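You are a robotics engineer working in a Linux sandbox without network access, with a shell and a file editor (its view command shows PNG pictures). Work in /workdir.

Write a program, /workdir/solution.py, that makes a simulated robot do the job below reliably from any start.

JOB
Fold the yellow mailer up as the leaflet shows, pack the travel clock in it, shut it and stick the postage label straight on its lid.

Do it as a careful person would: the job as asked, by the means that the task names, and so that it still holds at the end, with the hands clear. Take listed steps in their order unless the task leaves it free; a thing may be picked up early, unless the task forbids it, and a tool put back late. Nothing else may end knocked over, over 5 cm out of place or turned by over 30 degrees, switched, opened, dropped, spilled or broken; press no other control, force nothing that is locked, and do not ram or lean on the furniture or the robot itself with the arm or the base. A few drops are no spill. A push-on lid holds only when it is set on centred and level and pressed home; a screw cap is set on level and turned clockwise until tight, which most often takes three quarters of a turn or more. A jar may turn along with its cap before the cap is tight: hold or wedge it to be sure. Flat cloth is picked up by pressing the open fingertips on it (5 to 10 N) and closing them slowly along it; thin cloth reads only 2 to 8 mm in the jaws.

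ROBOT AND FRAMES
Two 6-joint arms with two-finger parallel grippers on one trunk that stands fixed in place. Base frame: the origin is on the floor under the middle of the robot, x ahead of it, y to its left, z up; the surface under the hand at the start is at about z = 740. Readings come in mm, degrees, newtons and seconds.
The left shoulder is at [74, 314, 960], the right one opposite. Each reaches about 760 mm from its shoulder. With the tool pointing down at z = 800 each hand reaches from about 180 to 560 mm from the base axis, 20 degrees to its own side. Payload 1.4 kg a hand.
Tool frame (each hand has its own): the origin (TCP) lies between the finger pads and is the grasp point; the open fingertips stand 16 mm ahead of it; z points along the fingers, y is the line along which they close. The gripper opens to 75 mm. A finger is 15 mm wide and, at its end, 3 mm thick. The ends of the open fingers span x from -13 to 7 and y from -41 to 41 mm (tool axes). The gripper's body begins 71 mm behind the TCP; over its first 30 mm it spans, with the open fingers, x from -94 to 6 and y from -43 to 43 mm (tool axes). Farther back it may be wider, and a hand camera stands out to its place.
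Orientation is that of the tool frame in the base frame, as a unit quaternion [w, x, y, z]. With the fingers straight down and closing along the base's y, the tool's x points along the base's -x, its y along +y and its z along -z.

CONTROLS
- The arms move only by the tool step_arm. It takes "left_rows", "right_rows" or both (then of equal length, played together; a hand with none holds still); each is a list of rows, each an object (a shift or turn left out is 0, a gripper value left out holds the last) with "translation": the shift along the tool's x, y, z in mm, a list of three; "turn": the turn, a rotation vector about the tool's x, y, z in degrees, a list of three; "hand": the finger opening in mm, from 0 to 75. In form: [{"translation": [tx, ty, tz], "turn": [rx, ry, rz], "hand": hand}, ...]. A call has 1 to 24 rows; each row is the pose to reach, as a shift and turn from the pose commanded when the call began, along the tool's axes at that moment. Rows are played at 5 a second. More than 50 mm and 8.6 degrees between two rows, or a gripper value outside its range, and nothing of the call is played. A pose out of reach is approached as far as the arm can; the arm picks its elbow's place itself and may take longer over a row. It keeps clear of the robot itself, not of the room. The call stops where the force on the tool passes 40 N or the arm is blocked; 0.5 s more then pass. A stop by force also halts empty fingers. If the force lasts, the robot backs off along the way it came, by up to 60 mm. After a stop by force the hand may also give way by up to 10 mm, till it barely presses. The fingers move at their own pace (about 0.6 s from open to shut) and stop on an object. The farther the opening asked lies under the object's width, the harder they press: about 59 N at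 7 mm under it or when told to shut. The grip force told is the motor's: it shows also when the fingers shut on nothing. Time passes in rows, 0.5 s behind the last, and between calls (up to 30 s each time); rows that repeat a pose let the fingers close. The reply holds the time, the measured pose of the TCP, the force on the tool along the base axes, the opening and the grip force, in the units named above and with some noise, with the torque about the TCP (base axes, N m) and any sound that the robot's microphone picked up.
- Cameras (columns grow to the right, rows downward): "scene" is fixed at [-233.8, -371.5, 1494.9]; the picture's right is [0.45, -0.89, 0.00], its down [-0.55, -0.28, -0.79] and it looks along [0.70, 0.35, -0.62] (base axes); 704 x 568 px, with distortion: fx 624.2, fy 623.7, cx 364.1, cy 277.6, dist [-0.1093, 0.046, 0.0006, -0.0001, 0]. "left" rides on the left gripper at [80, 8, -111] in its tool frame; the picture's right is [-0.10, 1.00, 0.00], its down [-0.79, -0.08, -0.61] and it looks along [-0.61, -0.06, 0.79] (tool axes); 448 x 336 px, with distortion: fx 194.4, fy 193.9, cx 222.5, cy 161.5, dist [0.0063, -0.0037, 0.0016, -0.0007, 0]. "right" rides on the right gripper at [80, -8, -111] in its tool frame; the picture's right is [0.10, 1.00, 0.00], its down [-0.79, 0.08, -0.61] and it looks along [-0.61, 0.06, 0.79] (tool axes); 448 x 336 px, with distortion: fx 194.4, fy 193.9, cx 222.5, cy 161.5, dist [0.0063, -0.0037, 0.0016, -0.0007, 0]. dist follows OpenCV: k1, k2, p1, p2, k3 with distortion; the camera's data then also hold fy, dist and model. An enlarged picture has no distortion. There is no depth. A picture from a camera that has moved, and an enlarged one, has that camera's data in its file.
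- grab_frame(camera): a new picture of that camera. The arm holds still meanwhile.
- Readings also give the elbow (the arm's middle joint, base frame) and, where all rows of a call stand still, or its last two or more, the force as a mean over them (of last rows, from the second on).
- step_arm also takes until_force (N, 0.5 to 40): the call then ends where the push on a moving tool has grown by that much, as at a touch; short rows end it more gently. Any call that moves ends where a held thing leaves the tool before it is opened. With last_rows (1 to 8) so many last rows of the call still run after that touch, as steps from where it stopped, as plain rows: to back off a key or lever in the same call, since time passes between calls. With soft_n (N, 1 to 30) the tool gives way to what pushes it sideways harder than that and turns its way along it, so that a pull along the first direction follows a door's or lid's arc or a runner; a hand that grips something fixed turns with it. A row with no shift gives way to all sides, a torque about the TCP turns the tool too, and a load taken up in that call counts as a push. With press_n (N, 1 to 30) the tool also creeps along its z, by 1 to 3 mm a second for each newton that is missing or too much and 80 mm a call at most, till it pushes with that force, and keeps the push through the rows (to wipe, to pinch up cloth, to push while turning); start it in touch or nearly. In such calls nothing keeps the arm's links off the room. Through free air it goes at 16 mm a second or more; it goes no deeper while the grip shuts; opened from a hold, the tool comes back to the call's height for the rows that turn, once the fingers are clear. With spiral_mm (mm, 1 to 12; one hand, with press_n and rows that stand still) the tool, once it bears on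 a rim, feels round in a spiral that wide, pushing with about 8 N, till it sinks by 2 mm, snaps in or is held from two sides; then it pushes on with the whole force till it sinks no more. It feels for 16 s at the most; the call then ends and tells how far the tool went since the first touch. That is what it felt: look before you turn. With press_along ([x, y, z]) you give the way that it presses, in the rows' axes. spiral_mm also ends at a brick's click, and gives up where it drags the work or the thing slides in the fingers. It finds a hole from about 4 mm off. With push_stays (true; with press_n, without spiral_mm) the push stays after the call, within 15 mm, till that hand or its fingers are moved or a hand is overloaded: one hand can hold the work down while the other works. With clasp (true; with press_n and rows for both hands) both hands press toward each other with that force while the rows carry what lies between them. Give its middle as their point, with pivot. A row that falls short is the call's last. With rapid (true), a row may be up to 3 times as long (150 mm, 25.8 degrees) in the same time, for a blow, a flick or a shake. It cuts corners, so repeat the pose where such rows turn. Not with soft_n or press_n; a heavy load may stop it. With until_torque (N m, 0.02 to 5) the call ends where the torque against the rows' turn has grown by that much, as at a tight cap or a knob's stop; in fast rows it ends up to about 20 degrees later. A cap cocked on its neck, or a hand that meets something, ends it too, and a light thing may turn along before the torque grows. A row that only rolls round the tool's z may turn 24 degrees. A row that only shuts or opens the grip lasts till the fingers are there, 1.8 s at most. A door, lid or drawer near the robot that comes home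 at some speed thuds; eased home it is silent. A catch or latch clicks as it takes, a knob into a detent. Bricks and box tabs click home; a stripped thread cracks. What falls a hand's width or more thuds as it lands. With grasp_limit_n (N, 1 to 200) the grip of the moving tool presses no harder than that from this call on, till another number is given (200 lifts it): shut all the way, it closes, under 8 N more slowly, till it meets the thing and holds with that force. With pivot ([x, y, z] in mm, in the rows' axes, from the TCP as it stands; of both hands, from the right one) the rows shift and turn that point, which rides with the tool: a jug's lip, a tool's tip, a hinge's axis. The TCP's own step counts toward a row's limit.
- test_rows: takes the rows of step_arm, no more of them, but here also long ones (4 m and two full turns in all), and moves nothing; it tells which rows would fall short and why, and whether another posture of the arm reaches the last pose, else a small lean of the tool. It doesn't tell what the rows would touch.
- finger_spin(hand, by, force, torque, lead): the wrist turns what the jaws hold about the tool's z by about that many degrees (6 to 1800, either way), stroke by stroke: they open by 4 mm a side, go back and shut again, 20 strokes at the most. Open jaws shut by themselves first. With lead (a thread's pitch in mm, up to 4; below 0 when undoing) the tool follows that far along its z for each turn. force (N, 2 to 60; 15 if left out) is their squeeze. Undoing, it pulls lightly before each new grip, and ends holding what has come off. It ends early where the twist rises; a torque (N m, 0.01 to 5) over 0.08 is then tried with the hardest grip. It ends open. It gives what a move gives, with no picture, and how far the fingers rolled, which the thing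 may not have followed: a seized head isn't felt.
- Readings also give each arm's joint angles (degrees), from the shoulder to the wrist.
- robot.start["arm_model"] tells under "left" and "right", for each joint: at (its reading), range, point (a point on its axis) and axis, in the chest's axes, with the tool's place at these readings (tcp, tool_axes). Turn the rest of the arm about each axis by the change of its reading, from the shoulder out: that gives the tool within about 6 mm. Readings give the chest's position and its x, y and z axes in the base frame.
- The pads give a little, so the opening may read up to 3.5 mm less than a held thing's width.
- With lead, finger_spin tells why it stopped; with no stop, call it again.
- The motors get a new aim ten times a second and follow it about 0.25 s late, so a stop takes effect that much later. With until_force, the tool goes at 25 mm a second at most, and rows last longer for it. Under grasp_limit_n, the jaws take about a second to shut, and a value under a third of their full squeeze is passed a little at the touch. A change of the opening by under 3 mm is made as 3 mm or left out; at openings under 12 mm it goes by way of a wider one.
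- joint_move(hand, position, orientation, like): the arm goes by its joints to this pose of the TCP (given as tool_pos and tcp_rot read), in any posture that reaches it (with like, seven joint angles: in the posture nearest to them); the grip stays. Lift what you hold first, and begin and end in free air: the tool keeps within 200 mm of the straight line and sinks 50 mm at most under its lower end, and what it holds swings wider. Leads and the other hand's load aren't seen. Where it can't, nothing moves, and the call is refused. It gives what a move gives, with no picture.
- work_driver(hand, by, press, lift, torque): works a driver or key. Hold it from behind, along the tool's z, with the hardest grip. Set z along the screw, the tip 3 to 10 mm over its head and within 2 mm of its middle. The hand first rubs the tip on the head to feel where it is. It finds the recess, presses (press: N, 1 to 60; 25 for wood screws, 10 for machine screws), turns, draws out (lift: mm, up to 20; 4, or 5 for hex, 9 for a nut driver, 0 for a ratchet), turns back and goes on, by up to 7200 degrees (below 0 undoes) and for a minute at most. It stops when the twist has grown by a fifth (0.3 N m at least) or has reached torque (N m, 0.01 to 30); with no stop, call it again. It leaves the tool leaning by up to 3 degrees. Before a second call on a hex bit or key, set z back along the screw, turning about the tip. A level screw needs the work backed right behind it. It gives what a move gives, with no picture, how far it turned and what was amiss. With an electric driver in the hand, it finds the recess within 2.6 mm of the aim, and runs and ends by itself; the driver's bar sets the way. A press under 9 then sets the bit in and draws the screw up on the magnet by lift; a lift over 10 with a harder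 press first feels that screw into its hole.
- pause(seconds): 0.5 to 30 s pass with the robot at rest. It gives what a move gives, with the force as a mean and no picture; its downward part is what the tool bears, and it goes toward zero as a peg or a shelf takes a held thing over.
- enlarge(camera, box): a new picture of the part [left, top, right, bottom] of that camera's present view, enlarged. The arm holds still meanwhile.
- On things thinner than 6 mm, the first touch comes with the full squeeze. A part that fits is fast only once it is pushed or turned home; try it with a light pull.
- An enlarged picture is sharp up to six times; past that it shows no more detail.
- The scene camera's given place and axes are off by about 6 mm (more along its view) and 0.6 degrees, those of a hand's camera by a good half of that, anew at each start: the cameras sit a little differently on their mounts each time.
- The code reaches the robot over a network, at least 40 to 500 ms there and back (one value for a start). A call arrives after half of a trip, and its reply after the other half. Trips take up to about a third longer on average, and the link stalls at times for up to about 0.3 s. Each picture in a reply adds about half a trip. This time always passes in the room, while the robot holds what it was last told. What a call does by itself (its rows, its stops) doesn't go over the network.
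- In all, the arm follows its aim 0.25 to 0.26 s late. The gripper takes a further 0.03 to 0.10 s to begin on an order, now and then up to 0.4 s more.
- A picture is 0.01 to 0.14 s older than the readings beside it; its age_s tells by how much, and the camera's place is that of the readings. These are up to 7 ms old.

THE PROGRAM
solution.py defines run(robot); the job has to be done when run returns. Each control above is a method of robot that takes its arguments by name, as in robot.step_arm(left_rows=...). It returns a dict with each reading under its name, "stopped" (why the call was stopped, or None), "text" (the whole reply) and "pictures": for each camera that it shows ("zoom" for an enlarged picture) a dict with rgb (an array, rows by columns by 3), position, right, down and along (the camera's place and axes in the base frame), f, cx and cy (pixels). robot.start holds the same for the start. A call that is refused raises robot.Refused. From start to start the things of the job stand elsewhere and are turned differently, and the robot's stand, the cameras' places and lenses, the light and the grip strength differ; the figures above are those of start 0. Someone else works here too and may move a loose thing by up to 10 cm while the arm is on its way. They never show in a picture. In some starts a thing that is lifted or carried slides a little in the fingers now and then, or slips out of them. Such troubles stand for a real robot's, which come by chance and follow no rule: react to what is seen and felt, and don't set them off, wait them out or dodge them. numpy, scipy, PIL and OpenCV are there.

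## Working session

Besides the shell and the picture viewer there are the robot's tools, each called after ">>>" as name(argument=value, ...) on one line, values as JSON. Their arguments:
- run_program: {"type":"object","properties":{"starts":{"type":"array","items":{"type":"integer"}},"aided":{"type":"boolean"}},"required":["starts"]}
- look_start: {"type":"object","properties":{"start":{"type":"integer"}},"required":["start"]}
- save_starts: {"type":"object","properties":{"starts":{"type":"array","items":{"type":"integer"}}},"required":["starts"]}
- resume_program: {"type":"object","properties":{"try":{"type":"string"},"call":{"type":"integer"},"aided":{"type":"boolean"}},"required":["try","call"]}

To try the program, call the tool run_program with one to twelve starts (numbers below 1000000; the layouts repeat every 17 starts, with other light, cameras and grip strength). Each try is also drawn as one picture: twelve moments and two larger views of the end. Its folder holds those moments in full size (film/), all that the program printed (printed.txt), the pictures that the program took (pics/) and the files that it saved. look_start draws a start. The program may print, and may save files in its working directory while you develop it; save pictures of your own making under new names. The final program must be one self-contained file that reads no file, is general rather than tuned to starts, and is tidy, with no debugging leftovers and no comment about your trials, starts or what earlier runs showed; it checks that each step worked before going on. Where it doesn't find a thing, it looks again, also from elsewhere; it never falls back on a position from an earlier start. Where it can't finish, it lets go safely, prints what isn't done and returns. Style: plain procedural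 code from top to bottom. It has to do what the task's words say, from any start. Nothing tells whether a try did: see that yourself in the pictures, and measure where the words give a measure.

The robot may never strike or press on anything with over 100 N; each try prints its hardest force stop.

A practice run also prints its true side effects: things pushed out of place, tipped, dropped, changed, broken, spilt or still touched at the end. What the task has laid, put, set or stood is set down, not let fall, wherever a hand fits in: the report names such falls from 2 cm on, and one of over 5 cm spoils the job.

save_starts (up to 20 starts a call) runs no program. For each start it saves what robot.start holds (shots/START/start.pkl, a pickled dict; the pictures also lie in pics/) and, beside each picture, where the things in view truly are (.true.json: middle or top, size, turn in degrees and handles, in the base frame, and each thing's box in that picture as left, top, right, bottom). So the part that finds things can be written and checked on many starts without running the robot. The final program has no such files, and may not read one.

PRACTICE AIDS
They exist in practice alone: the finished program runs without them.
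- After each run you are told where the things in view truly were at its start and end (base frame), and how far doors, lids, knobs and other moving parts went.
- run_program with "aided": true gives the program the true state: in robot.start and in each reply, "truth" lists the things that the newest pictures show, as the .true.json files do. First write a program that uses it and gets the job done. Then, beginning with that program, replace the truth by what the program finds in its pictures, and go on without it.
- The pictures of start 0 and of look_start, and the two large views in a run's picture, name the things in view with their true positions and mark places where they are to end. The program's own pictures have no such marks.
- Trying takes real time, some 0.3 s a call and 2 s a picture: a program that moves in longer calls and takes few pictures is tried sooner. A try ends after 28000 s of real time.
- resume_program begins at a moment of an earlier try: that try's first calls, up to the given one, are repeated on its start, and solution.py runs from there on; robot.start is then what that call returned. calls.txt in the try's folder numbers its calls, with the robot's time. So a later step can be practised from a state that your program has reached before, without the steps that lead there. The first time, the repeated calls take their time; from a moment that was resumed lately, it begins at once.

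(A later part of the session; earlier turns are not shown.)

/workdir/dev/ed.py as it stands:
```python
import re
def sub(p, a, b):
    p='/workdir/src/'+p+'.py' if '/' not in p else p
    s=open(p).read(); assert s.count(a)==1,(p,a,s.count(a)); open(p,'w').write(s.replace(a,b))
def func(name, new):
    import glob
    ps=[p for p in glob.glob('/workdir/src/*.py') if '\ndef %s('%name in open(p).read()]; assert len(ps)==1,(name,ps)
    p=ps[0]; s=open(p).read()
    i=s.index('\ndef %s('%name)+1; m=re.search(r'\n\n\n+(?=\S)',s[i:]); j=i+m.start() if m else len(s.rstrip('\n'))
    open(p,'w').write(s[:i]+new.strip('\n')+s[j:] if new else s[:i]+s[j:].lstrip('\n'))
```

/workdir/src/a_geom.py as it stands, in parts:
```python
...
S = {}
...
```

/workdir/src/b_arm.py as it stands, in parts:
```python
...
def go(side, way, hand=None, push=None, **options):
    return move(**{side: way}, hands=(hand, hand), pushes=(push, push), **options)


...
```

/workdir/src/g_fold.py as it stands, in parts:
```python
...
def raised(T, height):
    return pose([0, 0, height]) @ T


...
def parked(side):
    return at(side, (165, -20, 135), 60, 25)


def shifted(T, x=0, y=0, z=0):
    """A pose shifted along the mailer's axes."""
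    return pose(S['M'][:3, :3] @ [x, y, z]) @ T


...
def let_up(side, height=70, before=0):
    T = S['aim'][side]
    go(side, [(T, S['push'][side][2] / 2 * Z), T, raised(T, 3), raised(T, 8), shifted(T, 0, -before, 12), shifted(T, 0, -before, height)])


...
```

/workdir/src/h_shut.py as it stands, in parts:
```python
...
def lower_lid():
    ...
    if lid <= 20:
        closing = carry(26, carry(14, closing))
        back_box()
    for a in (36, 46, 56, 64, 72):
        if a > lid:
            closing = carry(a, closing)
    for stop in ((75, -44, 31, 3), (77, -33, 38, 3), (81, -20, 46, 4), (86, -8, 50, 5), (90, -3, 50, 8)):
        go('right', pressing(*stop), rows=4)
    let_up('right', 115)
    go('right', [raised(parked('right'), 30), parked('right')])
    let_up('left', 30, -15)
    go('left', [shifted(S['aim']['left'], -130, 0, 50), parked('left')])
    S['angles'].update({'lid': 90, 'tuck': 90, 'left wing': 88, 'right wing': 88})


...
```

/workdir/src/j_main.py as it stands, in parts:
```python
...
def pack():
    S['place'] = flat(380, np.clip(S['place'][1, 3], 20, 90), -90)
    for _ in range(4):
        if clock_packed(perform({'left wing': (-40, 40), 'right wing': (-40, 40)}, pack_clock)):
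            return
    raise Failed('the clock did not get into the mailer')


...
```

```bash
cd /workdir && ./dig 88 | grep start22 | cut -c190-500; ./seg 88 22 204 250 200 | grep -v "^#[0-9]* |"; echo ...; ./seg 88 22 290 425 200 | grep -v "^#[0-9]* |"
```

```text
IDE370 rollL378 seatL408 seatL413 SLIDE423 raiseR438 rollR449 seatR459 pack482 fwL496 fwR510 tuck534 press575 take591 lay605
#205 L(-159 -25 108) e(1 0 -2) f(0 -1 1) o74.9 R(114 -42 131) e(-2 0 5) f(-1 1 -2) o74.9 | 
#206 R(46 -15 13) e(1 -3 2) f(-1 1 -2) o23.9 | 
#207 R(50 -19 -1) e(5 -7 -4) f(0 0 -20) o23.9 | 
#208 L(-91 55 96) e(-1 0 -1) f(0 0 0) o35.9 | 
#209 L(-91 56 97) e(0 1 1) f(0 0 0) o2.1 | B=79 lw=43 
#210 L(-90 81 94) e(4 5 1) f(-1 -1 0) o2.1 M 399 100 741 y-92 t0 | B=73 L=12 lw=-18 !lshort=-5
#211 L(-94 70 96) e(2 4 2) f(0 0 0) o2.1 | B=80 L=1 lw=6 
#212 L(-94 69 96) e(2 2 1) f(0 0 0) o29.9 | 
#213 L(-144 64 112) e(0 1 2) f(0 0 -1) o29.9 | 
#214 L(-151 -24 105) e(-1 1 0) f(0 0 0) o29.9 | 
#215 L(-126 -50 22) e(1 -1 0) f(1 1 -1) o52.0 | 
#216 L(-68 -32 20) e(-2 -22 -9) f(1 1 1) o32.0 | F=89 lfe=6 
#218 L(-116 -22 28) e(2 -5 -2) f(0 0 0) o32.0 M 401 100 741 y-93 t0 | lfe=11 
#219 L(-117 -16 89) e(1 1 -1) f(-1 -3 4) o32.0 | F=80 lfe=7 
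#220 L(-149 -26 103) e(1 -1 -2) f(0 0 1) o32.0 | 
#221 L(-125 70 12) e(-2 1 1) f(0 0 -1) o0.0 | 
#222 L(-58 26 27) e(3 5 3) f(-1 -2 2) o0.0 | B=74 lbe=127 
#224 L(-114 30 20) e(0 2 -1) f(-1 -1 2) o0.0 | lbe=76 
#225 L(-114 27 80) e(0 0 -1) f(-1 -1 1) o0.0 | 
#226 L(-147 -31 127) e(1 0 0) f(0 0 0) o0.0 | 
#227 R(45 -11 76) e(0 1 3) f(0 0 -1) o23.9 | 
== fold_ears left 227 
#228 L(-113 -44 127) e(0 0 0) f(0 0 0) o74.9 R(113 -45 128) e(0 -2 1) f(0 1 -1) o74.9 | 
 fit 1.00 s0.000 d(0 5 -3.2) F=81/80 B=74/74 lfe=6/7 lbe=77/76 lw=5/6
== inspect 230 
#231 L(-160 -25 109) e(0 0 -1) f(0 0 0) o74.9 R(117 -45 127) e(1 -3 0) f(-1 1 -1) o74.9 | 
#232 R(43 -15 10) e(-2 -3 -1) f(0 0 0) o23.9 | 
#233 R(48 -17 -2) e(3 -5 -5) f(0 0 -19) o23.9 | 
#234 L(-149 -24 105) e(1 1 0) f(0 0 0) o74.9 | 
#235 L(-127 -45 22) e(0 3 0) f(-1 -4 5) o52.0 M 401 99 741 y-93 t0 | 
#236 L(-62 -10 24) e(4 -4 -1) f(0 -1 1) o32.0 | F=76 lfe=141 
#238 L(-117 -12 28) e(1 2 1) f(0 -1 1) o32.0 | lfe=84 lbe=62 
#239 L(-118 -13 86) e(1 1 -1) f(-1 -2 3) o32.0 | 
#240 L(-150 -26 105) e(0 -1 0) f(0 0 0) o32.0 | 
#241 L(-121 70 11) e(2 1 0) f(0 0 0) o0.0 | 
#242 L(-59 26 28) e(3 3 2) f(0 0 1) o0.0 | B=72 lbe=135 
#244 L(-114 29 22) e(0 0 -1) f(-1 -1 1) o0.0 | lbe=80 
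#245 L(-115 30 82) e(-1 1 -1) f(-1 -1 1) o0.0 | 
#246 L(-147 -31 126) e(1 -1 -1) f(0 0 1) o0.0 | 
#247 R(44 -10 75) e(-1 2 2) f(0 1 -1) o23.9 | 
== fold_ears left 247 
#248 L(-112 -42 127) e(1 1 0) f(0 0 0) o74.9 R(114 -43 127) e(1 0 1) f(0 1 -1) o74.9 | 
 fit 1.00 s0.000 d(1 0 -0.0) F=76/75 lfe=86/84 lbe=82/80
== inspect 250 
...
#290 L(-101 1 90) e(6 1 1) f(0 0 0) o56.2 | lo=92 lt=10 li=9 lfe=97 lbe=96 
#291 L(-70 5 26) e(3 5 4) f(-1 0 -2) o45.5 | lt=49 li=74 lfe=102 lbe=103 
== roll_side_wall left 291 
#292 R(44 -10 70) e(-1 2 5) f(-1 1 -2) o24.2 | 
#293 R(99 -23 25) e(1 0 -3) f(0 -1 1) o38.2 | lfe=98 lbe=99 
#294 R(98 -23 24) e(0 0 -3) f(0 -1 2) o2.1 M 401 99 742 y-93 t0 | lo=90 lfe=94 lbe=95 rfe=70 
#295 R(88 -17 16) e(0 -2 -3) f(0 0 1) o2.1 M 398 101 742 y-92 t0 | F=88 lo=86 lfe=89 lbe=88 rfe=84 
#296 L(-73 4 24) e(0 4 2) f(0 0 -1) o44.7 R(88 -17 16) e(0 -2 -3) f(0 0 1) o22.1 M 395 99 741 y-93 t0 | lt=44 li=87 
#297 R(90 -32 68) e(-3 1 2) f(0 0 -1) o22.1 | F=81 
#298 R(99 21 33) e(0 1 2) f(-1 1 -1) o29.9 M 395 100 741 y-93 t0 | 
#299 R(99 21 33) e(0 1 2) f(0 1 -1) o2.1 M 396 100 742 y-93 t0 | rbe=70 
#300 R(87 11 23) e(-1 1 4) f(0 1 -2) o2.1 M 396 100 742 y-92 t0 | lo=83 li=85 rbe=87 
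#301 R(87 11 23) e(-1 2 4) f(0 1 -1) o22.1 M 396 100 741 y-92 t0 | rbe=82 
#302 R(114 -21 55) e(0 -2 -1) f(0 0 0) o22.1 M 396 100 742 y-92 t0 | B=89 
#303 R(164 -20 138) e(-1 0 3) f(0 0 -1) o22.1 M 396 100 741 y-92 t0 | L=-1 
#304 L(-83 -2 9) e(1 -2 -2) f(0 0 -1) o8.3 M 389 97 743 y-94 t1 | B=83 lo=91 lt=57 li=123 lw=10 
#305 M 389 97 744 y-94 t1 | lbe=90 
== pinch_side_wall left 305 
#306 R(99 -23 24) e(2 -2 0) f(0 0 0) o38.0 M 389 97 743 y-94 t1 | 
#307 R(102 -23 22) e(4 -3 -1) f(0 0 0) o2.1 M 389 98 743 y-94 t1 | rfe=72 
#308 L(-86 0 10) e(-2 0 -1) f(1 0 -1) o8.6 R(88 -17 19) e(1 -1 0) f(0 0 0) o1.8 M 391 100 744 y-93 t2 | lt=61 li=119 rfe=85 rbe=94 
#309 R(88 -17 20) e(0 -2 1) f(0 0 0) o21.8 | rbe=107 
#310 R(89 -31 68) e(-3 2 2) f(0 0 -1) o21.8 | rbe=82 
#311 R(97 15 23) e(-2 0 -1) f(0 0 1) o29.9 | 
#312 R(97 16 25) e(-2 1 0) f(0 0 0) o2.1 | rbe=70 
#313 L(-85 -2 9) e(-1 -2 -2) f(1 0 -1) o8.6 R(88 10 21) e(0 1 2) f(0 1 -1) o2.1 M 390 99 742 y-93 t0 | lw=3 rbe=86 
#314 R(88 11 22) e(0 1 3) f(0 1 -1) o22.1 | rbe=82 
#315 R(115 -21 55) e(1 -2 0) f(0 0 -1) o22.1 M 389 99 742 y-93 t0 | 
#316 R(164 -19 138) e(-1 1 3) f(-1 0 -2) o22.1 | F=86 B=86 
#317 L(-85 -4 7) e(-1 -4 -4) f(0 -1 -8) o8.6 | 
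#318 L(-84 -9 5) e(3 -6 -6) f(-4 -1 -13) o9.9 | L=-3 lt=64 li=116 lw=1 
#319 L(-78 -8 4) e(10 -5 -7) f(-5 0 -13) o13.3 M 390 91 742 y-92 t0 | lt=73 li=107 
#320 L(-80 -8 4) e(11 -5 -9) f(-4 0 -13) o18.7 M 391 90 741 y-92 t0 | L=-6 lt=79 li=101 
#321 L(-83 -10 6) e(1 -7 -5) f(-1 0 -4) o8.8 M 381 96 743 y-94 t1 | L=-2 lt=76 li=105 
== seat_tab left 321 
#322 R(98 -24 23) e(0 -3 -1) f(0 0 0) o38.0 M 381 97 742 y-94 t1 | 
#323 R(99 -23 22) e(2 -3 -2) f(0 0 0) o2.1 | rfe=80 rbe=72 
#324 L(-87 -10 6) e(-2 -7 -5) f(0 -1 -3) o8.8 R(102 -17 17) e(14 -2 -2) f(-2 0 0) o1.8 M 385 101 742 y-92 t1 | B=82 rfe=68 rbe=62 rw=-2 !hands=12
#325 R(93 -19 18) e(6 -3 -1) f(-1 0 0) o21.8 | rbe=66 !hands=12
#326 R(90 -29 69) e(-2 4 2) f(0 0 -1) o21.8 M 385 102 742 y-92 t1 | !hands=12
#327 R(98 14 26) e(-1 -1 2) f(0 1 -1) o29.9 | 
#328 R(96 13 27) e(-4 -2 3) f(0 2 -2) o2.1 M 384 101 742 y-92 t1 | rbe=71 
#329 R(86 7 24) e(-2 -3 5) f(-1 3 -3) o2.1 M 385 101 742 y-92 t1 | rbe=87 
#330 R(84 9 25) e(-4 -1 6) f(0 2 -3) o22.1 M 384 101 742 y-92 t1 | B=87 rbe=82 
#331 R(114 -20 54) e(1 -1 -1) f(0 -1 0) o22.1 | 
#332 R(162 -18 137) e(-3 2 2) f(0 0 -1) o22.1 | F=90 
#333 L(-86 -11 4) e(-2 -8 -7) f(-1 -1 -6) o8.6 M 383 101 742 y-92 t1 | 
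#334 L(-86 -16 2) e(1 -13 -9) f(-4 0 -14) o9.9 M 383 102 742 y-93 t0 | L=-5 
#335 L(-82 -16 1) e(7 -13 -10) f(-5 0 -13) o14.0 M 383 96 742 y-92 t0 | lt=78 li=102 
#336 L(-81 -14 3) e(10 -11 -10) f(-5 2 -14) o18.5 M 385 92 741 y-92 t0 | L=-8 
#337 L(-84 -11 4) e(1 -8 -7) f(-1 -1 -1) o8.8 M 380 97 742 y-94 t0 | B=84 L=-2 lt=73 li=107 
== seat_tab left 337 
#338 R(99 -21 23) e(2 -1 -1) f(0 0 0) o38.0 M 380 98 742 y-94 t0 | 
#339 L(-86 -12 4) e(-1 -9 -7) f(-1 -1 -2) o8.6 R(102 -22 21) e(5 -2 -2) f(0 0 0) o0.0 M 380 99 742 y-94 t0 | B=82 rbe=65 
#340 R(109 -28 22) e(0 -1 -1) f(0 0 1) o38.0 | 
#341 R(110 -28 22) e(1 -1 -1) f(0 0 0) o2.1 | rfe=63 
#342 L(-88 -12 3) e(-4 -9 -8) f(0 -1 -1) o8.8 R(96 -17 20) e(8 -1 1) f(-1 0 -1) o1.8 M 385 103 742 y-91 t0 | rfe=73 rbe=68 !hands=12
#343 R(93 -18 20) e(5 -3 1) f(-1 0 -1) o21.8 M 385 103 741 y-91 t0 | !hands=12
#344 R(89 -29 69) e(-3 4 3) f(0 0 -1) o21.8 | !hands=12
#345 R(98 17 26) e(-1 2 1) f(0 1 0) o29.9 M 384 103 742 y-91 t0 | 
#346 R(94 16 26) e(-5 1 2) f(0 1 0) o2.1 M 384 101 742 y-92 t0 | rbe=71 
#347 R(86 8 23) e(-1 -1 4) f(0 2 -2) o2.1 M 383 101 742 y-92 t0 | B=90 rbe=87 
#348 R(86 8 22) e(-2 -1 3) f(0 2 -2) o22.1 | B=86 rbe=82 
#349 R(115 -19 55) e(2 0 0) f(0 0 0) o22.1 | 
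#350 R(163 -20 137) e(-2 0 2) f(0 0 -1) o22.1 | 
#351 L(-87 -14 3) e(-2 -11 -8) f(-1 -2 -5) o8.6 M 381 102 742 y-92 t0 | 
#352 L(-86 -19 0) e(1 -16 -11) f(-4 0 -13) o9.6 M 380 102 742 y-92 t0 | L=-6 
#353 L(-80 -18 1) e(9 -15 -11) f(-6 1 -14) o12.7 M 382 93 741 y-91 t0 | lt=76 li=104 
#354 L(-78 -16 2) e(12 -13 -10) f(-6 3 -15) o17.9 M 383 90 741 y-92 t0 | 
#355 L(-82 -12 4) e(3 -9 -7) f(-1 -1 -2) o8.6 M 379 95 742 y-94 t0 | L=-2 lt=71 li=109 
== seat_tab left 355 
#356 L(-82 -13 3) e(3 -10 -8) f(-1 -2 -5) o8.6 M 378 95 742 y-94 t0 | 
#357 L(-80 -18 0) e(7 -15 -11) f(-5 0 -13) o9.4 M 378 96 741 y-94 t0 | L=-4 
#358 L(-77 -19 0) e(11 -16 -11) f(-6 1 -14) o13.3 M 378 91 742 y-93 t0 | lt=74 li=106 
#359 L(-79 -17 3) e(12 -14 -10) f(-6 3 -16) o18.7 M 379 90 741 y-93 t0 | B=84 L=-7 
#360 L(-81 -15 4) e(4 -12 -7) f(-1 0 -3) o8.6 M 376 94 742 y-94 t1 | L=-2 lt=70 li=110 
== seat_tab left 360 
#361 L(-84 -6 10) e(0 -3 -1) f(0 1 0) o33.8 M 383 109 745 y-95 t1 | F=83 lo=87 lt=56 li=93 
#362 L(-85 -7 79) e(1 -2 -1) f(0 0 0) o53.8 M 380 93 741 y-94 t0 | F=81 B=81 lo=53 lt=44 li=71 lfe=84 lbe=81 
== lock_side_wall left 362 
#363 L(-112 -42 126) e(2 2 -1) f(-1 -1 1) o74.9 R(111 -43 129) e(-3 1 2) f(0 0 -1) o74.9 | 
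 fit 0.98 s0.000 d(7 -20 -0.8) F=81/81 B=80/81 lo=51/53 lt=35/44 li=83/71 lw=0/-1 rfe=72/73
== inspect 365 
#366 L(-164 -20 132) e(1 0 -3) f(0 0 2) o74.9 R(104 -22 129) e(-3 0 2) f(0 0 -1) o74.9 | 
#367 R(43 -58 87) e(-2 -1 2) f(0 0 -1) o30.2 | 
#368 R(46 -59 34) e(1 -2 -1) f(0 0 0) o2.3 M 378 94 741 y-94 t0 | 
#369 R(43 -37 35) e(0 0 0) f(-1 0 0) o2.3 M 396 100 742 y-90 t1 | 
#370 L(-161 -26 133) e(0 0 -2) f(0 0 2) o74.9 R(69 -64 78) e(1 -1 -1) f(0 0 0) o30.4 M 396 100 741 y-90 t0 | 
== slide_box 370 
#371 L(-113 -43 127) e(1 0 0) f(0 0 0) o74.9 R(113 -43 131) e(-1 1 4) f(-1 1 -2) o74.6 | 
 fit 0.99 s0.000 d(-1 0 -0.0) lt=35/44 li=83/71
== inspect 373 
#374 L(-162 -24 111) e(-2 1 1) f(0 0 0) o74.9 | 
#375 R(44 -13 11) e(-1 -1 0) f(0 0 0) o24.2 | 
#376 R(48 -18 -1) e(3 -6 -4) f(0 0 -19) o24.2 | 
#377 L(-113 0 48) e(-1 0 0) f(0 0 0) o64.0 | 
#378 L(-72 5 34) e(1 5 12) f(2 8 -13) o45.5 | B=93 lo=85 lt=28 li=89 lfe=88 lbe=136 lw=-4 
== roll_side_wall left 378 
#379 R(44 -10 68) e(-1 2 3) f(0 0 -1) o24.2 | 
#380 R(99 -22 23) e(2 -1 -1) f(0 0 1) o38.2 | lbe=132 
#381 R(98 -21 22) e(0 0 -2) f(0 -1 1) o2.1 M 397 100 742 y-90 t0 | rfe=70 
#382 L(-71 8 34) e(2 8 12) f(1 6 -11) o45.5 R(90 -12 19) e(3 4 0) f(0 -1 0) o2.1 M 399 99 742 y-89 t0 | lt=30 lbe=125 lw=-1 rfe=82 
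#383 R(89 -14 19) e(2 2 0) f(0 0 0) o22.1 M 402 98 741 y-87 t0 | B=90 
#384 R(92 -31 68) e(0 2 2) f(0 0 -1) o22.1 | lt=32 li=86 
#385 R(99 20 27) e(-1 4 1) f(0 0 0) o29.9 | rfe=86 rw=-5 
#386 R(97 22 29) e(-2 6 2) f(0 0 0) o1.8 M 403 98 741 y-86 t0 | lbe=122 rbe=76 
#387 L(-73 8 30) e(0 8 8) f(0 2 -6) o45.0 R(85 17 27) e(-3 7 8) f(-1 1 -2) o1.8 M 402 98 741 y-88 t0 | lo=80 lt=40 lbe=89 rbe=90 rw=-2 
#388 R(85 12 23) e(-3 3 4) f(-1 1 -1) o21.6 | rbe=82 
#389 R(113 -21 56) e(0 -2 0) f(-1 1 -1) o21.6 M 402 99 741 y-88 t0 | B=82 
#390 R(165 -21 137) e(0 -1 2) f(0 0 -1) o21.6 | 
#391 L(-85 -3 8) e(-1 -3 -3) f(0 0 -1) o8.3 M 391 98 742 y-90 t0 | lo=90 lt=67 li=113 
#392 M 390 99 742 y-91 t0 | 
== pinch_side_wall left 392 
#393 R(99 -22 22) e(1 -1 -1) f(0 0 0) o37.7 | 
#394 R(99 -22 23) e(2 -2 -1) f(0 0 0) o2.1 M 390 100 742 y-91 t0 | rfe=70 
#395 R(89 -15 18) e(2 0 -1) f(0 0 1) o1.8 M 392 99 742 y-90 t0 | F=90 rfe=84 rbe=91 
#396 R(88 -16 18) e(1 0 -1) f(0 0 1) o21.8 | rbe=82 
#397 R(90 -32 67) e(-2 1 0) f(0 0 0) o21.8 M 391 99 742 y-90 t0 | 
#398 R(99 12 27) e(-1 -3 2) f(-1 1 -2) o29.9 | 
#399 R(99 13 26) e(0 -2 1) f(0 1 -1) o2.1 | rbe=71 
#400 R(87 8 21) e(-1 -2 2) f(0 2 -1) o2.1 M 392 100 742 y-90 t0 | rbe=87 
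#401 R(87 9 19) e(-1 0 0) f(0 1 0) o22.1 | rbe=82 
#402 R(113 -20 54) e(0 -1 -2) f(0 -1 1) o22.1 | 
#403 R(164 -18 138) e(-1 2 3) f(-1 1 -1) o22.1 | B=89 
#404 L(-87 -5 6) e(-3 -5 -5) f(0 -1 -8) o8.6 M 391 100 742 y-90 t0 | 
#405 L(-86 -10 5) e(1 -7 -6) f(-4 -1 -13) o9.9 | lt=69 li=111 
#406 L(-83 -10 4) e(6 -7 -8) f(-4 0 -13) o14.0 M 392 94 742 y-89 t0 | L=-4 lt=80 li=100 heard: click
#407 L(-72 -6 4) e(19 -3 -9) f(-5 1 -14) o17.4 M 396 82 741 y-88 t0 | lt=83 li=98 
#408 L(-83 -10 5) e(1 -7 -6) f(-1 -1 -2) o8.8 M 383 95 743 y-91 t1 | 
== seat_tab left 408 
#409 L(-83 -12 5) e(1 -9 -6) f(-1 -1 -7) o8.6 M 382 95 743 y-91 t1 | 
#410 L(-84 -18 2) e(3 -15 -9) f(-4 1 -15) o9.6 M 380 97 742 y-91 t0 | 
#411 L(-80 -18 1) e(9 -15 -10) f(-5 1 -14) o13.5 M 382 91 742 y-90 t0 | L=-8 lt=89 li=92 
#412 L(-76 -15 3) e(14 -12 -10) f(-6 3 -16) o18.2 M 385 86 741 y-90 t0 | 
#413 L(-81 -11 4) e(3 -8 -7) f(-1 -1 -2) o8.8 M 382 93 744 y-91 t1 | L=-4 
== seat_tab left 413 
#414 L(-84 -5 10) e(0 -2 -1) f(0 0 0) o33.8 M 385 93 741 y-93 t0 | L=-2 
#415 L(-85 -5 80) e(1 0 0) f(0 0 0) o53.8 M 386 93 741 y-93 t0 | 
== lock_side_wall left 415 
#416 L(-114 -43 126) e(-1 1 -1) f(0 0 1) o74.9 R(115 -44 123) e(2 0 -3) f(0 0 1) o74.9 | 
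 fit 0.94 s0.001 d(6 -11 -2.4) F=90/90 B=90/88 L=-4/-2 lo=90/89 lt=90/88 li=90/91 lfe=90/89 lbe=90/89 rfe=81/84
== inspect 418 
#419 L(-164 -19 134) e(1 1 -1) f(-1 0 1) o74.9 R(111 -28 123) e(2 0 -4) f(0 0 2) o74.9 | 
#420 R(45 -52 87) e(0 -1 2) f(0 0 -1) o30.2 | 
#421 R(46 -54 33) e(1 -3 -2) f(0 0 1) o2.3 M 385 93 742 y-93 t0 | 
#422 R(42 -40 35) e(0 -1 0) f(0 0 0) o2.3 M 396 100 742 y-91 t1 | 
#423 L(-161 -24 134) e(0 0 -1) f(0 0 1) o74.9 R(70 -53 80) e(1 -2 1) f(0 0 -1) o30.4 M 396 100 741 y-91 t0 | 
== slide_box 423 
#424 L(-114 -43 127) e(0 1 0) f(0 0 0) o74.9 R(115 -44 127) e(2 -1 0) f(0 0 0) o74.9 | 
 fit 0.97 s0.000 d(-1 -0 -0.4)
== inspect 426 
```

```bash
cd /workdir && ./seg 88 22 534 616 260 | grep -v "^#[0-9]* |"
```

```text
#534 L(-74 -17 132) e(0 1 1) f(0 -1 0) o30.2 | lw=86 
== bend_tuck 534 
#535 L(-112 -43 126) e(1 0 -1) f(-1 -1 1) o74.9 R(114 -44 126) e(0 -1 0) f(0 0 0) o74.6 | 
 fit 0.97 s0.000 d(2 5 0.9) T=64/65
== inspect 537 
#538 L(-163 -21 134) e(2 -1 -1) f(0 0 1) o74.9 R(119 -11 207) e(-1 -1 2) f(0 0 -1) o74.6 | 
#539 R(37 37 173) e(23 -17 5) f(0 0 -1) o47.6 | !rshort=-36
#540 R(19 39 150) e(5 -8 -10) f(1 0 -1) o47.6 M 406 112 741 y-90 t0 | L=2 T=84 !rshort=-3
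#541 R(21 38 138) e(7 -6 -13) f(0 0 -3) o43.7 | T=104 
#542 R(21 34 130) e(7 -7 -12) f(-1 1 -4) o37.7 | L=5 T=115 
#543 R(20 33 128) e(6 -7 -7) f(0 0 -5) o26.8 M 407 112 741 y-90 t0 | T=127 
== fork_tuck 543 
#544 R(19 16 119) e(5 -3 -8) f(0 -1 -3) o27.3 M 406 112 741 y-90 t0 | B=92 L=14 T=131 
#545 R(18 8 114) e(4 5 -4) f(0 -1 -4) o27.3 | L=21 
#546 L(23 56 6) e(3 -1 -1) f(-1 0 1) o0.0 M 405 112 741 y-90 t0 | T=134 
#547 L(21 56 -3) e(1 -1 -3) f(0 0 -13) o0.0 | 
#548 R(19 -1 106) e(5 6 -3) f(0 0 -4) o27.3 | L=30 
#549 R(19 -10 96) e(5 6 -1) f(0 0 -4) o27.3 | L=41 
#550 R(20 -15 86) e(6 8 2) f(0 1 -4) o27.3 | L=49 
#551 R(21 -17 76) e(7 10 3) f(0 1 -4) o27.3 M 406 112 741 y-90 t0 | L=58 
#552 R(21 -20 64) e(7 9 2) f(-1 1 -3) o28.3 | L=67 
#553 R(19 -25 56) e(5 4 -3) f(0 -1 -2) o29.4 M 406 111 741 y-91 t0 | L=75 T=127 rw=88 
#554 R(18 -30 58) e(4 5 1) f(-2 1 -4) o38.0 M 404 112 741 y-91 t0 | T=111 
#555 R(15 -34 58) e(1 7 3) f(-1 -1 -5) o46.0 M 401 113 741 y-92 t0 | L=73 T=103 
#556 R(16 -37 54) e(2 9 1) f(-1 -1 -5) o49.9 M 398 113 741 y-92 t0 | L=80 T=97 lw=88 
#557 R(16 -38 50) e(2 8 0) f(-1 0 -8) o49.7 | L=86 T=94 
#558 R(17 -48 151) e(3 -2 -14) f(2 -1 4) o49.9 M 398 112 741 y-92 t0 | right hand out of reach, approached as far as the arm can: row 8 (row 8: the arm would meet the other arm; short by 17.0 mm and 1.0 degrees)
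#559 L(23 56 1) e(3 0 4) f(0 0 -1) o0.0 R(17 -48 151) e(0 0 0) f(-1 0 -1) o49.9 | 
#560 R(15 -46 157) e(-2 2 6) f(-1 1 -2) o49.9 | 
#561 L(5 64 30) e(-1 1 -2) f(0 1 0) o0.0 | 
#562 R(29 -49 190) e(-1 -1 3) f(-1 0 -1) o49.9 | 
#563 L(6 74 173) e(0 11 0) f(0 -1 0) o0.0 R(30 -48 191) e(0 1 4) f(-1 0 -1) o49.9 | 
#566 L(-210 -103 227) e(0 -1 0) f(0 0 0) o74.9 | !hands=3
#567 R(332 -98 225) e(-1 -1 -2) f(0 0 1) o74.9 | 
#568 L(-112 -43 125) e(1 0 -1) f(-1 -1 2) o74.9 R(113 -38 130) e(0 5 3) f(0 0 -1) o74.9 | 
 fit 0.98 s0.000 d(-4 -7 -1.5) L=87/85 T=102/94 rw=81/88
== inspect 570 
#571 L(-198 -20 132) e(2 0 -3) f(0 -1 2) o74.9 R(-1 -28 101) e(-1 2 1) f(0 0 0) o49.9 | 
#572 R(-3 -31 59) e(-3 1 0) f(0 0 0) o49.9 | 
#573 R(-2 -33 46) e(-2 -1 -5) f(0 0 -11) o49.9 | L=91 T=88 
#575 R(-1 -31 105) e(-1 1 4) f(0 0 -1) o49.9 | 
== press_lid 575 
#576 L(-113 -44 126) e(0 0 -1) f(0 0 1) o74.9 R(114 -44 126) e(0 0 0) f(0 0 0) o74.9 | 
 fit 0.98 s0.000 d(-1 1 0.1) L=93/91 T=82/88 rw=81/89
== inspect 578 
#579 L(-52 33 163) e(2 1 -2) f(0 0 1) o74.9 | 
#580 R(370 -69 172) e(2 -1 1) f(0 1 -2) o74.9 | 
#582 R(367 -40 178) e(1 1 2) f(0 0 -1) o74.9 | 
#584 R(371 -39 93) e(1 -1 -1) f(0 0 0) o47.8 | 
 label [ 0.32 1.22 -1.78 0.55 0.24 -0.4 ]
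#586 R(363 -13 71) e(-3 4 1) f(-1 -4 4) o47.8 | 
#587 R(365 -16 83) e(-1 2 2) f(0 0 -1) o0.3 | !rlabel=0 !rfeeder=7
#588 R(357 -7 159) e(-3 2 5) f(1 4 -3) o0.3 | !rlabel=0
#589 R(28 -10 107) e(0 -1 -2) f(0 0 0) o0.3 | 
 hanging [-3.65 0.63 0.08 -0.18 -0.53 -0.97]
== take_label 591 
#592 R(32 -26 58) e(0 1 -2) f(0 -1 0) o0.3 M 397 112 742 y-92 t0 | !rlabel=0
#593 L(21 14 56) e(2 -2 -2) f(-1 0 1) o28.3 M 397 112 741 y-92 t0 | !llabel=2
#594 L(20 14 51) e(1 -2 1) f(0 1 -6) o28.3 M 396 112 741 y-92 t0 | !llabel=0
#595 R(34 -23 62) e(1 1 -2) f(0 -1 0) o14.3 | !rlabel=0
#596 R(94 -48 63) e(2 0 -1) f(0 -1 0) o14.3 | !rlabel=1
#597 R(206 -27 109) e(4 0 0) f(0 -2 0) o14.3 | 
#598 R(164 -19 137) e(-1 1 2) f(0 0 -1) o14.3 | 
#599 L(18 -14 49) e(-3 -1 -1) f(1 0 -8) o28.3 | !llabel=1
#600 L(36 -21 49) e(-3 -3 -1) f(1 0 -8) o28.3 | !llabel=1
#601 L(0 -23 49) e(-3 -5 -1) f(1 1 -9) o28.3 | !llabel=1
#602 L(1 18 50) e(-2 -3 0) f(0 1 -9) o28.3 | !llabel=1
#603 L(37 19 50) e(-2 -2 0) f(1 1 -9) o28.3 | !llabel=1
#604 L(39 22 87) e(0 1 -3) f(0 -1 1) o28.3 | !llabel=1
#605 L(-167 -22 136) e(-2 -2 1) f(0 0 -1) o28.3 | 
== lay_label 605 
#606 L(-114 -44 127) e(0 0 0) f(0 0 0) o74.9 R(111 -43 128) e(-2 1 2) f(0 0 0) o74.9 | 
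 fit 0.99 s0.000 d(-0 -3 0.4) rw=81/89
== inspect 608 
#609 L(-114 -39 127) e(0 1 0) f(0 0 0) o74.9 | 
#610 R(107 -38 132) e(-4 2 4) f(0 0 -1) o74.9 | 
#611 L(-121 -50 163) e(1 -1 -1) f(0 0 0) o74.9 | 
#612 R(119 -49 167) e(0 0 2) f(0 1 -1) o74.9 | 
#613 L(-121 -48 172) e(1 0 0) f(0 0 0) o74.9 | 
#614 R(118 -48 175) e(-2 1 4) f(-1 1 -1) o74.9 | 
#615 L(-202 -99 225) e(2 -2 -2) f(0 0 2) o74.9 | 
#616 R(338 -82 229) e(-2 2 2) f(0 0 -1) o74.9 | 
```

```bash
cd /workdir && python3 - <<'E'
import sys; sys.path.insert(0,'dev')
from ed import *
sub('h_shut',"""    let_up('right', 115)
    go('right', [raised(parked('right'), 30), parked('right')])
""","""    let_up('right', 55)
    go('right', [shifted(S['aim']['right'], 40, 0, 60), raised(parked('right'), 30), parked('right')])
""")
sub('j_main',"np.clip(S['place'][1, 3], 20, 90)","np.interp(S['place'][1, 3], [20, 60, 190], [20, 60, 90])")
E
./dry t | grep -E "slab|hands|short|table|Error|seconds" | cut -c1-200; rm -rf src_bak6; cp -r src src_bak6; ./fin; cat src/_head.txt src/a_geom.py src/c_vis.py src/d_blank.py
```

```text
close_sides:117 turn_ears_in:97 perform:37 attempt:28 fold_ears:279 twist_wing:199 !l:lw=-4 !lshort=-2
seconds 673.8
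1861 lines; longest 144
"""Fold the yellow mailer, pack the travel clock in it, shut it and stick the postage label on its lid.

Both arms are first calibrated on the flat blank. After each step a model of the mailer is fitted to the hand cameras'
pictures, and a step that did not take is done again. Lengths are in mm, angles in degrees, forces in newtons.
"""
import re

import cv2
import numpy as np
from scipy.ndimage import map_coordinates
from scipy.optimize import least_squares
from scipy.spatial.transform import Rotation

SIDES = ('left', 'right')
SIGN = {'left': -1, 'right': 1}
OTHER = {'left': 'right', 'right': 'left'}
X, Y, Z = np.eye(3)
TABLE = 740.0
TIP = np.array([0.0, 0.0, 16.0])
S = {}


class Failed(Exception):
    """A step of the job could not be done."""


class Halted(Failed):
    """An arm met something or could not go where it was sent."""


# ---------------------------------------------------------------- geometry

def unit(v):
    v = np.asarray(v, float)
    return v / np.linalg.norm(v)


def cosd(a):
    return np.cos(np.radians(a))


def sind(a):
    return np.sin(np.radians(a))


def rot(axis, degrees):
    return cv2.Rodrigues(unit(axis) * np.radians(degrees))[0]


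def rotvec(R):
    """Rotation vector in degrees."""
    return np.degrees(Rotation.from_matrix(R).as_rotvec())


def pose(p=(0, 0, 0), R=None):
    T = np.eye(4)
    T[:3, 3] = p
    if R is not None:
        T[:3, :3] = R
    return T


def inv(T):
    return pose(-T[:3, :3].T @ T[:3, 3], T[:3, :3].T)


def apply(T, points):
    return np.asarray(points, float) @ T[:3, :3].T + T[:3, 3]


def twist(d):
    """Pose from a shift (mm) and a rotation vector (degrees)."""
    return pose(d[:3], cv2.Rodrigues(np.radians(np.asarray(d[3:6], float)))[0])


def untwist(T):
    return np.r_[T[:3, 3], rotvec(T[:3, :3])]


def about(point, axis, degrees):
    R = rot(axis, degrees)
    return pose(np.asarray(point, float) - R @ np.asarray(point, float), R)


def flat(x, y, yaw, z=TABLE):
    return pose([x, y, z], rot(Z, yaw))


def yaw_of(T):
    return np.degrees(np.arctan2(T[1, 0], T[0, 0]))


def wrap(angle, period=360):
    return (angle + period / 2) % period - period / 2


def axes(z, x=None, y=None):
    """Tool orientation from its z axis and the rough direction of its x or y axis."""
    z = unit(z)
    x = np.cross(y, z) if x is None else np.asarray(x, float)
    x = unit(x - z * np.dot(x, z))
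    return np.stack([x, np.cross(z, x), z], 1)


def tip_at(p, R, point=TIP):
    """Tool pose that puts a point of the tool at p."""
    return pose(np.asarray(p, float) - R @ np.asarray(point, float), R)


def between(A, B, t):
    R = A[:3, :3] @ cv2.Rodrigues(np.radians(t * rotvec(A[:3, :3].T @ B[:3, :3])))[0]
    return tip_at((1 - t) * apply(A, TIP) + t * apply(B, TIP), R)


# ---------------------------------------------------------------- cameras

def camera_pose(picture):
    R = np.array([picture['right'], picture['down'], picture['along']], float).T
    return pose(picture['position'], Rotation.from_matrix(R).as_matrix())


def pixels(view, c):
    """Pixels of points given in the camera's frame."""
    depth = np.maximum(c[..., 2], 1)
    x, y = np.clip(c[..., 0] / depth, -1.7, 1.7), np.clip(c[..., 1] / depth, -1.7, 1.7)
    if view.get('dist') is not None:
        k1, k2, p1, p2, k3 = view['dist']
        r2 = np.minimum(x * x + y * y, 2.5)
        g = 1 + k1 * r2 + k2 * r2 ** 2 + k3 * r2 ** 3
        x, y = x * g + 2 * p1 * x * y + p2 * (r2 + 2 * x * x), y * g + p1 * (r2 + 2 * y * y) + 2 * p2 * x * y
    return np.stack([view['f'] * x + view['cx'], view.get('fy', view['f']) * y + view['cy']], -1)


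def project(view, points):
    return pixels(view, apply(inv(view['pose']), points))


def rays(view, points):
    """Directions through pixels, in the camera's frame."""
    K = np.array([[view['f'], 0, view['cx']], [0, view.get('fy', view['f']), view['cy']], [0, 0, 1.]])
    dist = np.array(view['dist'], float) if view.get('dist') is not None else None
    q = cv2.undistortPoints(np.asarray(points, float).reshape(-1, 1, 2), K, dist)[:, 0]
    return np.c_[q, np.ones(len(q))]


def on_level(view, points, z):
    """Where the rays through pixels meet the level z."""
    d = rays(view, points) @ view['pose'][:3, :3].T
    return view['pose'][:3, 3] + d * ((z - view['pose'][2, 3]) / d[:, 2])[:, None]


def eye(side, read=None, cal=None):
    """Where the hand's camera truly is."""
    cal = S['cal'][side] if cal is None else cal
    return tool(side, read, cal) @ twist(cal[12:18]) @ S['mount'][side]


def look(camera, box=None):
    """A new picture, with the calibrated pose of its camera."""
    if box is None:
        view = dict(S['robot'].grab_frame(camera=camera)['pictures'][camera])
    else:
        view = dict(S['robot'].enlarge(camera=camera, box=[int(v) for v in box])['pictures']['zoom'])
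    view['name'] = camera
    if camera == 'scene':
        view['pose'] = camera_pose(view)
    else:
        view['pose'], view['read'] = eye(camera), reading(camera)
    view['tools'] = {side: (tool(side), opening(side), joints(side)) for side in SIDES}
    keep(view)
    return view


def sample(image, q):
    return map_coordinates(image, [q[..., 1], q[..., 0]], order=1, mode='nearest')


# ---------------------------------------------------------------- the mailer

# The mailer's frame: origin under the middle of its floor, x to the right, y toward the lid.
CARD = 3.0


def mirrored(half):
    return half + [(-x, y) for x, y in half[::-1]]


def make_panels():
    """name: (parent, point on the crease, axis that folds it up, outline), all on the flat blank."""
    panels = {
        'floor': (None, None, None, mirrored([(88.2, -51.5), (88.2, 51.5)])),
        'front': ('floor', (0, -51.5), -X, mirrored([(3, -89.2), (8, -92.2), (11.1, -99.6), (86.3, -99.6), (86.3, -51.5)])),
        'back': ('floor', (0, 51.5), X, mirrored([(86.3, 51.5), (86.3, 100.7)])),
        'lid': ('back', (0, 99.6), X, mirrored([(78.2, 99.6), (78.2, 200.5)])),
        'tuck': ('lid', (0, 199), X, mirrored([(72.8, 199), (72.8, 220.6), (71.2, 228.4), (66, 235.9), (59.9, 240), (50.8, 241.9)]))}
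    sides = {
        'outer': ('floor', 88.2, [(88.2, -51.5), (95.3, -53), (137.8, -53), (137.8, 53), (95.3, 53), (88.2, 51.5)]),
        'top': ('outer', 136.2, [(136.2, -48.8), (143.1, -48.8), (143.1, 48.8), (136.2, 48.8)]),
        'inner': ('top', 143.1, [(143.1, -48.8), (150, -48.6), (190.4, -45.7), (190.4, -10.1), (193.3, -8), (193.3, 8),
                                 (190.4, 10.1), (190.4, 45.7), (150, 48.6), (143.1, 48.8)]),
        'front ear': ('front', 84.9, [(84.9, -97.6), (108.2, -96.2), (133.1, -81.8), (133.1, -59), (129.3, -55.2), (84.9, -55.2)]),
        'back ear': ('back', 84.9, [(84.9, 55.2), (129.3, 55.2), (133.1, 59), (133.1, 81.8), (108.2, 96.2), (84.9, 97.6)]),
        'wing': ('lid', 76.6, [(76.6, 103), (83.8, 103.9), (89.4, 106.7), (97.5, 113.6), (104.1, 122), (110.3, 131.9),
                               (116.8, 145), (116.8, 179.4), (76.6, 194.2)])}
    for side in SIDES:
        s = SIGN[side]
        for name, (parent, x, outline) in sides.items():
            parent = parent if parent in panels else side + ' ' + parent
            panels[side + ' ' + name] = (parent, (s * x, 0), -s * Y, [(s * x, y) for x, y in outline][::s])
    return panels


PANELS = make_panels()


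def panel_poses(angles):
    """For each panel, the pose that takes it from the flat blank to its place at these crease angles."""
    poses = {}
    for name, (parent, point, axis, _) in PANELS.items():
        poses[name] = poses[parent] @ about([*point, CARD / 2], axis, angles.get(name, 0)) if parent else np.eye(4)
    return poses


def on_blank(x, y):
    return any(cv2.pointPolygonTest(np.float32(p[3]), (float(x), float(y)), False) >= 0 for p in PANELS.values())


def edge_points(outline, step):
    """Points along an outline, each with its outward normal."""
    outline = np.array(outline, float)
    points = []
    for a, b in zip(outline, np.roll(outline, -1, 0)):
        length = np.linalg.norm(b - a)
        count = int(length / step + .3) if length > 7 else 0
        points += [[*(a + (b - a) * (k + .5) / count), (b - a)[1] / length, (a - b)[0] / length] for k in range(count)]
    return points


def blank_rim():
    rim = np.array([e for p in PANELS.values() for e in edge_points(p[3], 5)
                    if not any(on_blank(e[0] + d * e[2], e[1] + d * e[3]) for d in (2, 5))])
    return np.c_[rim[:, :2], np.full(len(rim), CARD)], np.c_[rim[:, 2:], np.zeros(len(rim))]


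RIM, RIM_OUT = blank_rim()


def yellow_mask(view):
    hsv = cv2.cvtColor(cv2.GaussianBlur(view['rgb'], (0, 0), .8), cv2.COLOR_RGB2HSV)
    return (hsv[..., 0] > 14) & (hsv[..., 0] < 34) & (hsv[..., 1] > 130) & (hsv[..., 2] > 60)


def search_blank(views):
    """Rough pose of the flat blank: the best overlap of its shape with the yellow in the pictures."""
    cell = 4
    x, y = np.meshgrid(np.arange(0, 900, cell), np.arange(-600, 700, cell))
    ground = np.dstack([x, y, np.full(x.shape, TABLE + CARD)])
    votes = np.zeros(x.shape, np.float32)
    for view in views:
        vote = np.where(yellow_mask(view), 1., -1. * (view['rgb'].min(2) > 100)).astype(np.float32)
        q = project(view, ground).astype(np.float32)
        votes += cv2.remap(vote, q[..., 0], q[..., 1], cv2.INTER_LINEAR)
    best = (0, None)
    for yaw in range(0, 360, 3):
        shape = np.zeros((131, 131), np.float32)
        for panel in PANELS.values():
            cv2.fillPoly(shape, [np.int32(np.array(panel[3]) @ rot(Z, yaw)[:2, :2].T / cell + 65.5)], 1)
        _, score, _, (col, row) = cv2.minMaxLoc(cv2.filter2D(votes, -1, shape / shape.sum(), borderType=cv2.BORDER_CONSTANT))
        if score > best[0]:
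            best = (score, flat(x[row, col], y[row, col], yaw))
    return best[1] if best[0] > .4 else None


def strongest(profile, steps):
    """Place and height of each profile's peak."""
    k, i = np.clip(profile.argmax(1), 1, profile.shape[1] - 2), np.arange(len(profile))
    bend = np.minimum(profile[i, k - 1] - 2 * profile[i, k] + profile[i, k + 1], -1e-6)
    return steps[k] + (steps[1] - steps[0]) * np.clip(.5 * (profile[i, k - 1] - profile[i, k + 1]) / bend, -1, 1), profile[i, k]


def fit_blank(view, M, reaches=(25, 15, 8, 4, 3)):
    """Fit the flat blank's rim in one picture. Gives its pose in the camera's frame and that pose's weights."""
    rgb = view['rgb'].astype(np.float32)
    tint = cv2.GaussianBlur(rgb[..., :2].mean(2) - rgb[..., 2], (0, 0), .6)
    mask = yellow_mask(view)
    if mask.sum() < 1000:
        return None
    level, light, size = np.median(tint[mask]), rgb.max(2), np.array(tint.shape[::-1])
    C = inv(view['pose']) @ M
    for reach in reaches:
        q = pixels(view, apply(C, RIM))
        along = pixels(view, apply(C, RIM + np.cross(Z, RIM_OUT))) - q
        normal = along[:, ::-1] * [-1, 1] / (np.linalg.norm(along, axis=1)[:, None] + 1e-9)
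        steps = np.arange(-reach - 3, reach + 3.1, .5)
        line = q[:, None] + steps[:, None] * normal[:, None]
        t, b = sample(tint, line), sample(light, line)
        shift, height = strongest((t[:, 4:-8] - t[:, 8:-4]) * (b[:, 12:] > .6 * b[:, :-12]), steps[6:-6])
        edge = q + shift[:, None] * normal
        ok = (height > .25 * level) & (apply(C, RIM)[:, 2] > 20) & (edge > 3).all(1) & (edge < size - 4).all(1)
        if ok.sum() < 25:
            return None

        def misses(d):
            return np.r_[((pixels(view, apply(C @ twist(d), RIM[ok])) - edge[ok]) * normal[ok]).sum(1), .02 * d]
        fit = least_squares(misses, np.zeros(6), loss='cauchy', f_scale=max(.4, reach / 6))
        C = C @ twist(fit.x)
    if (np.abs(fit.fun[:-6]) < .5).sum() < max(25, .65 * ok.sum()):
        return None
    return C, np.linalg.inv(fit.jac.T @ fit.jac) * .5 ** 2
```

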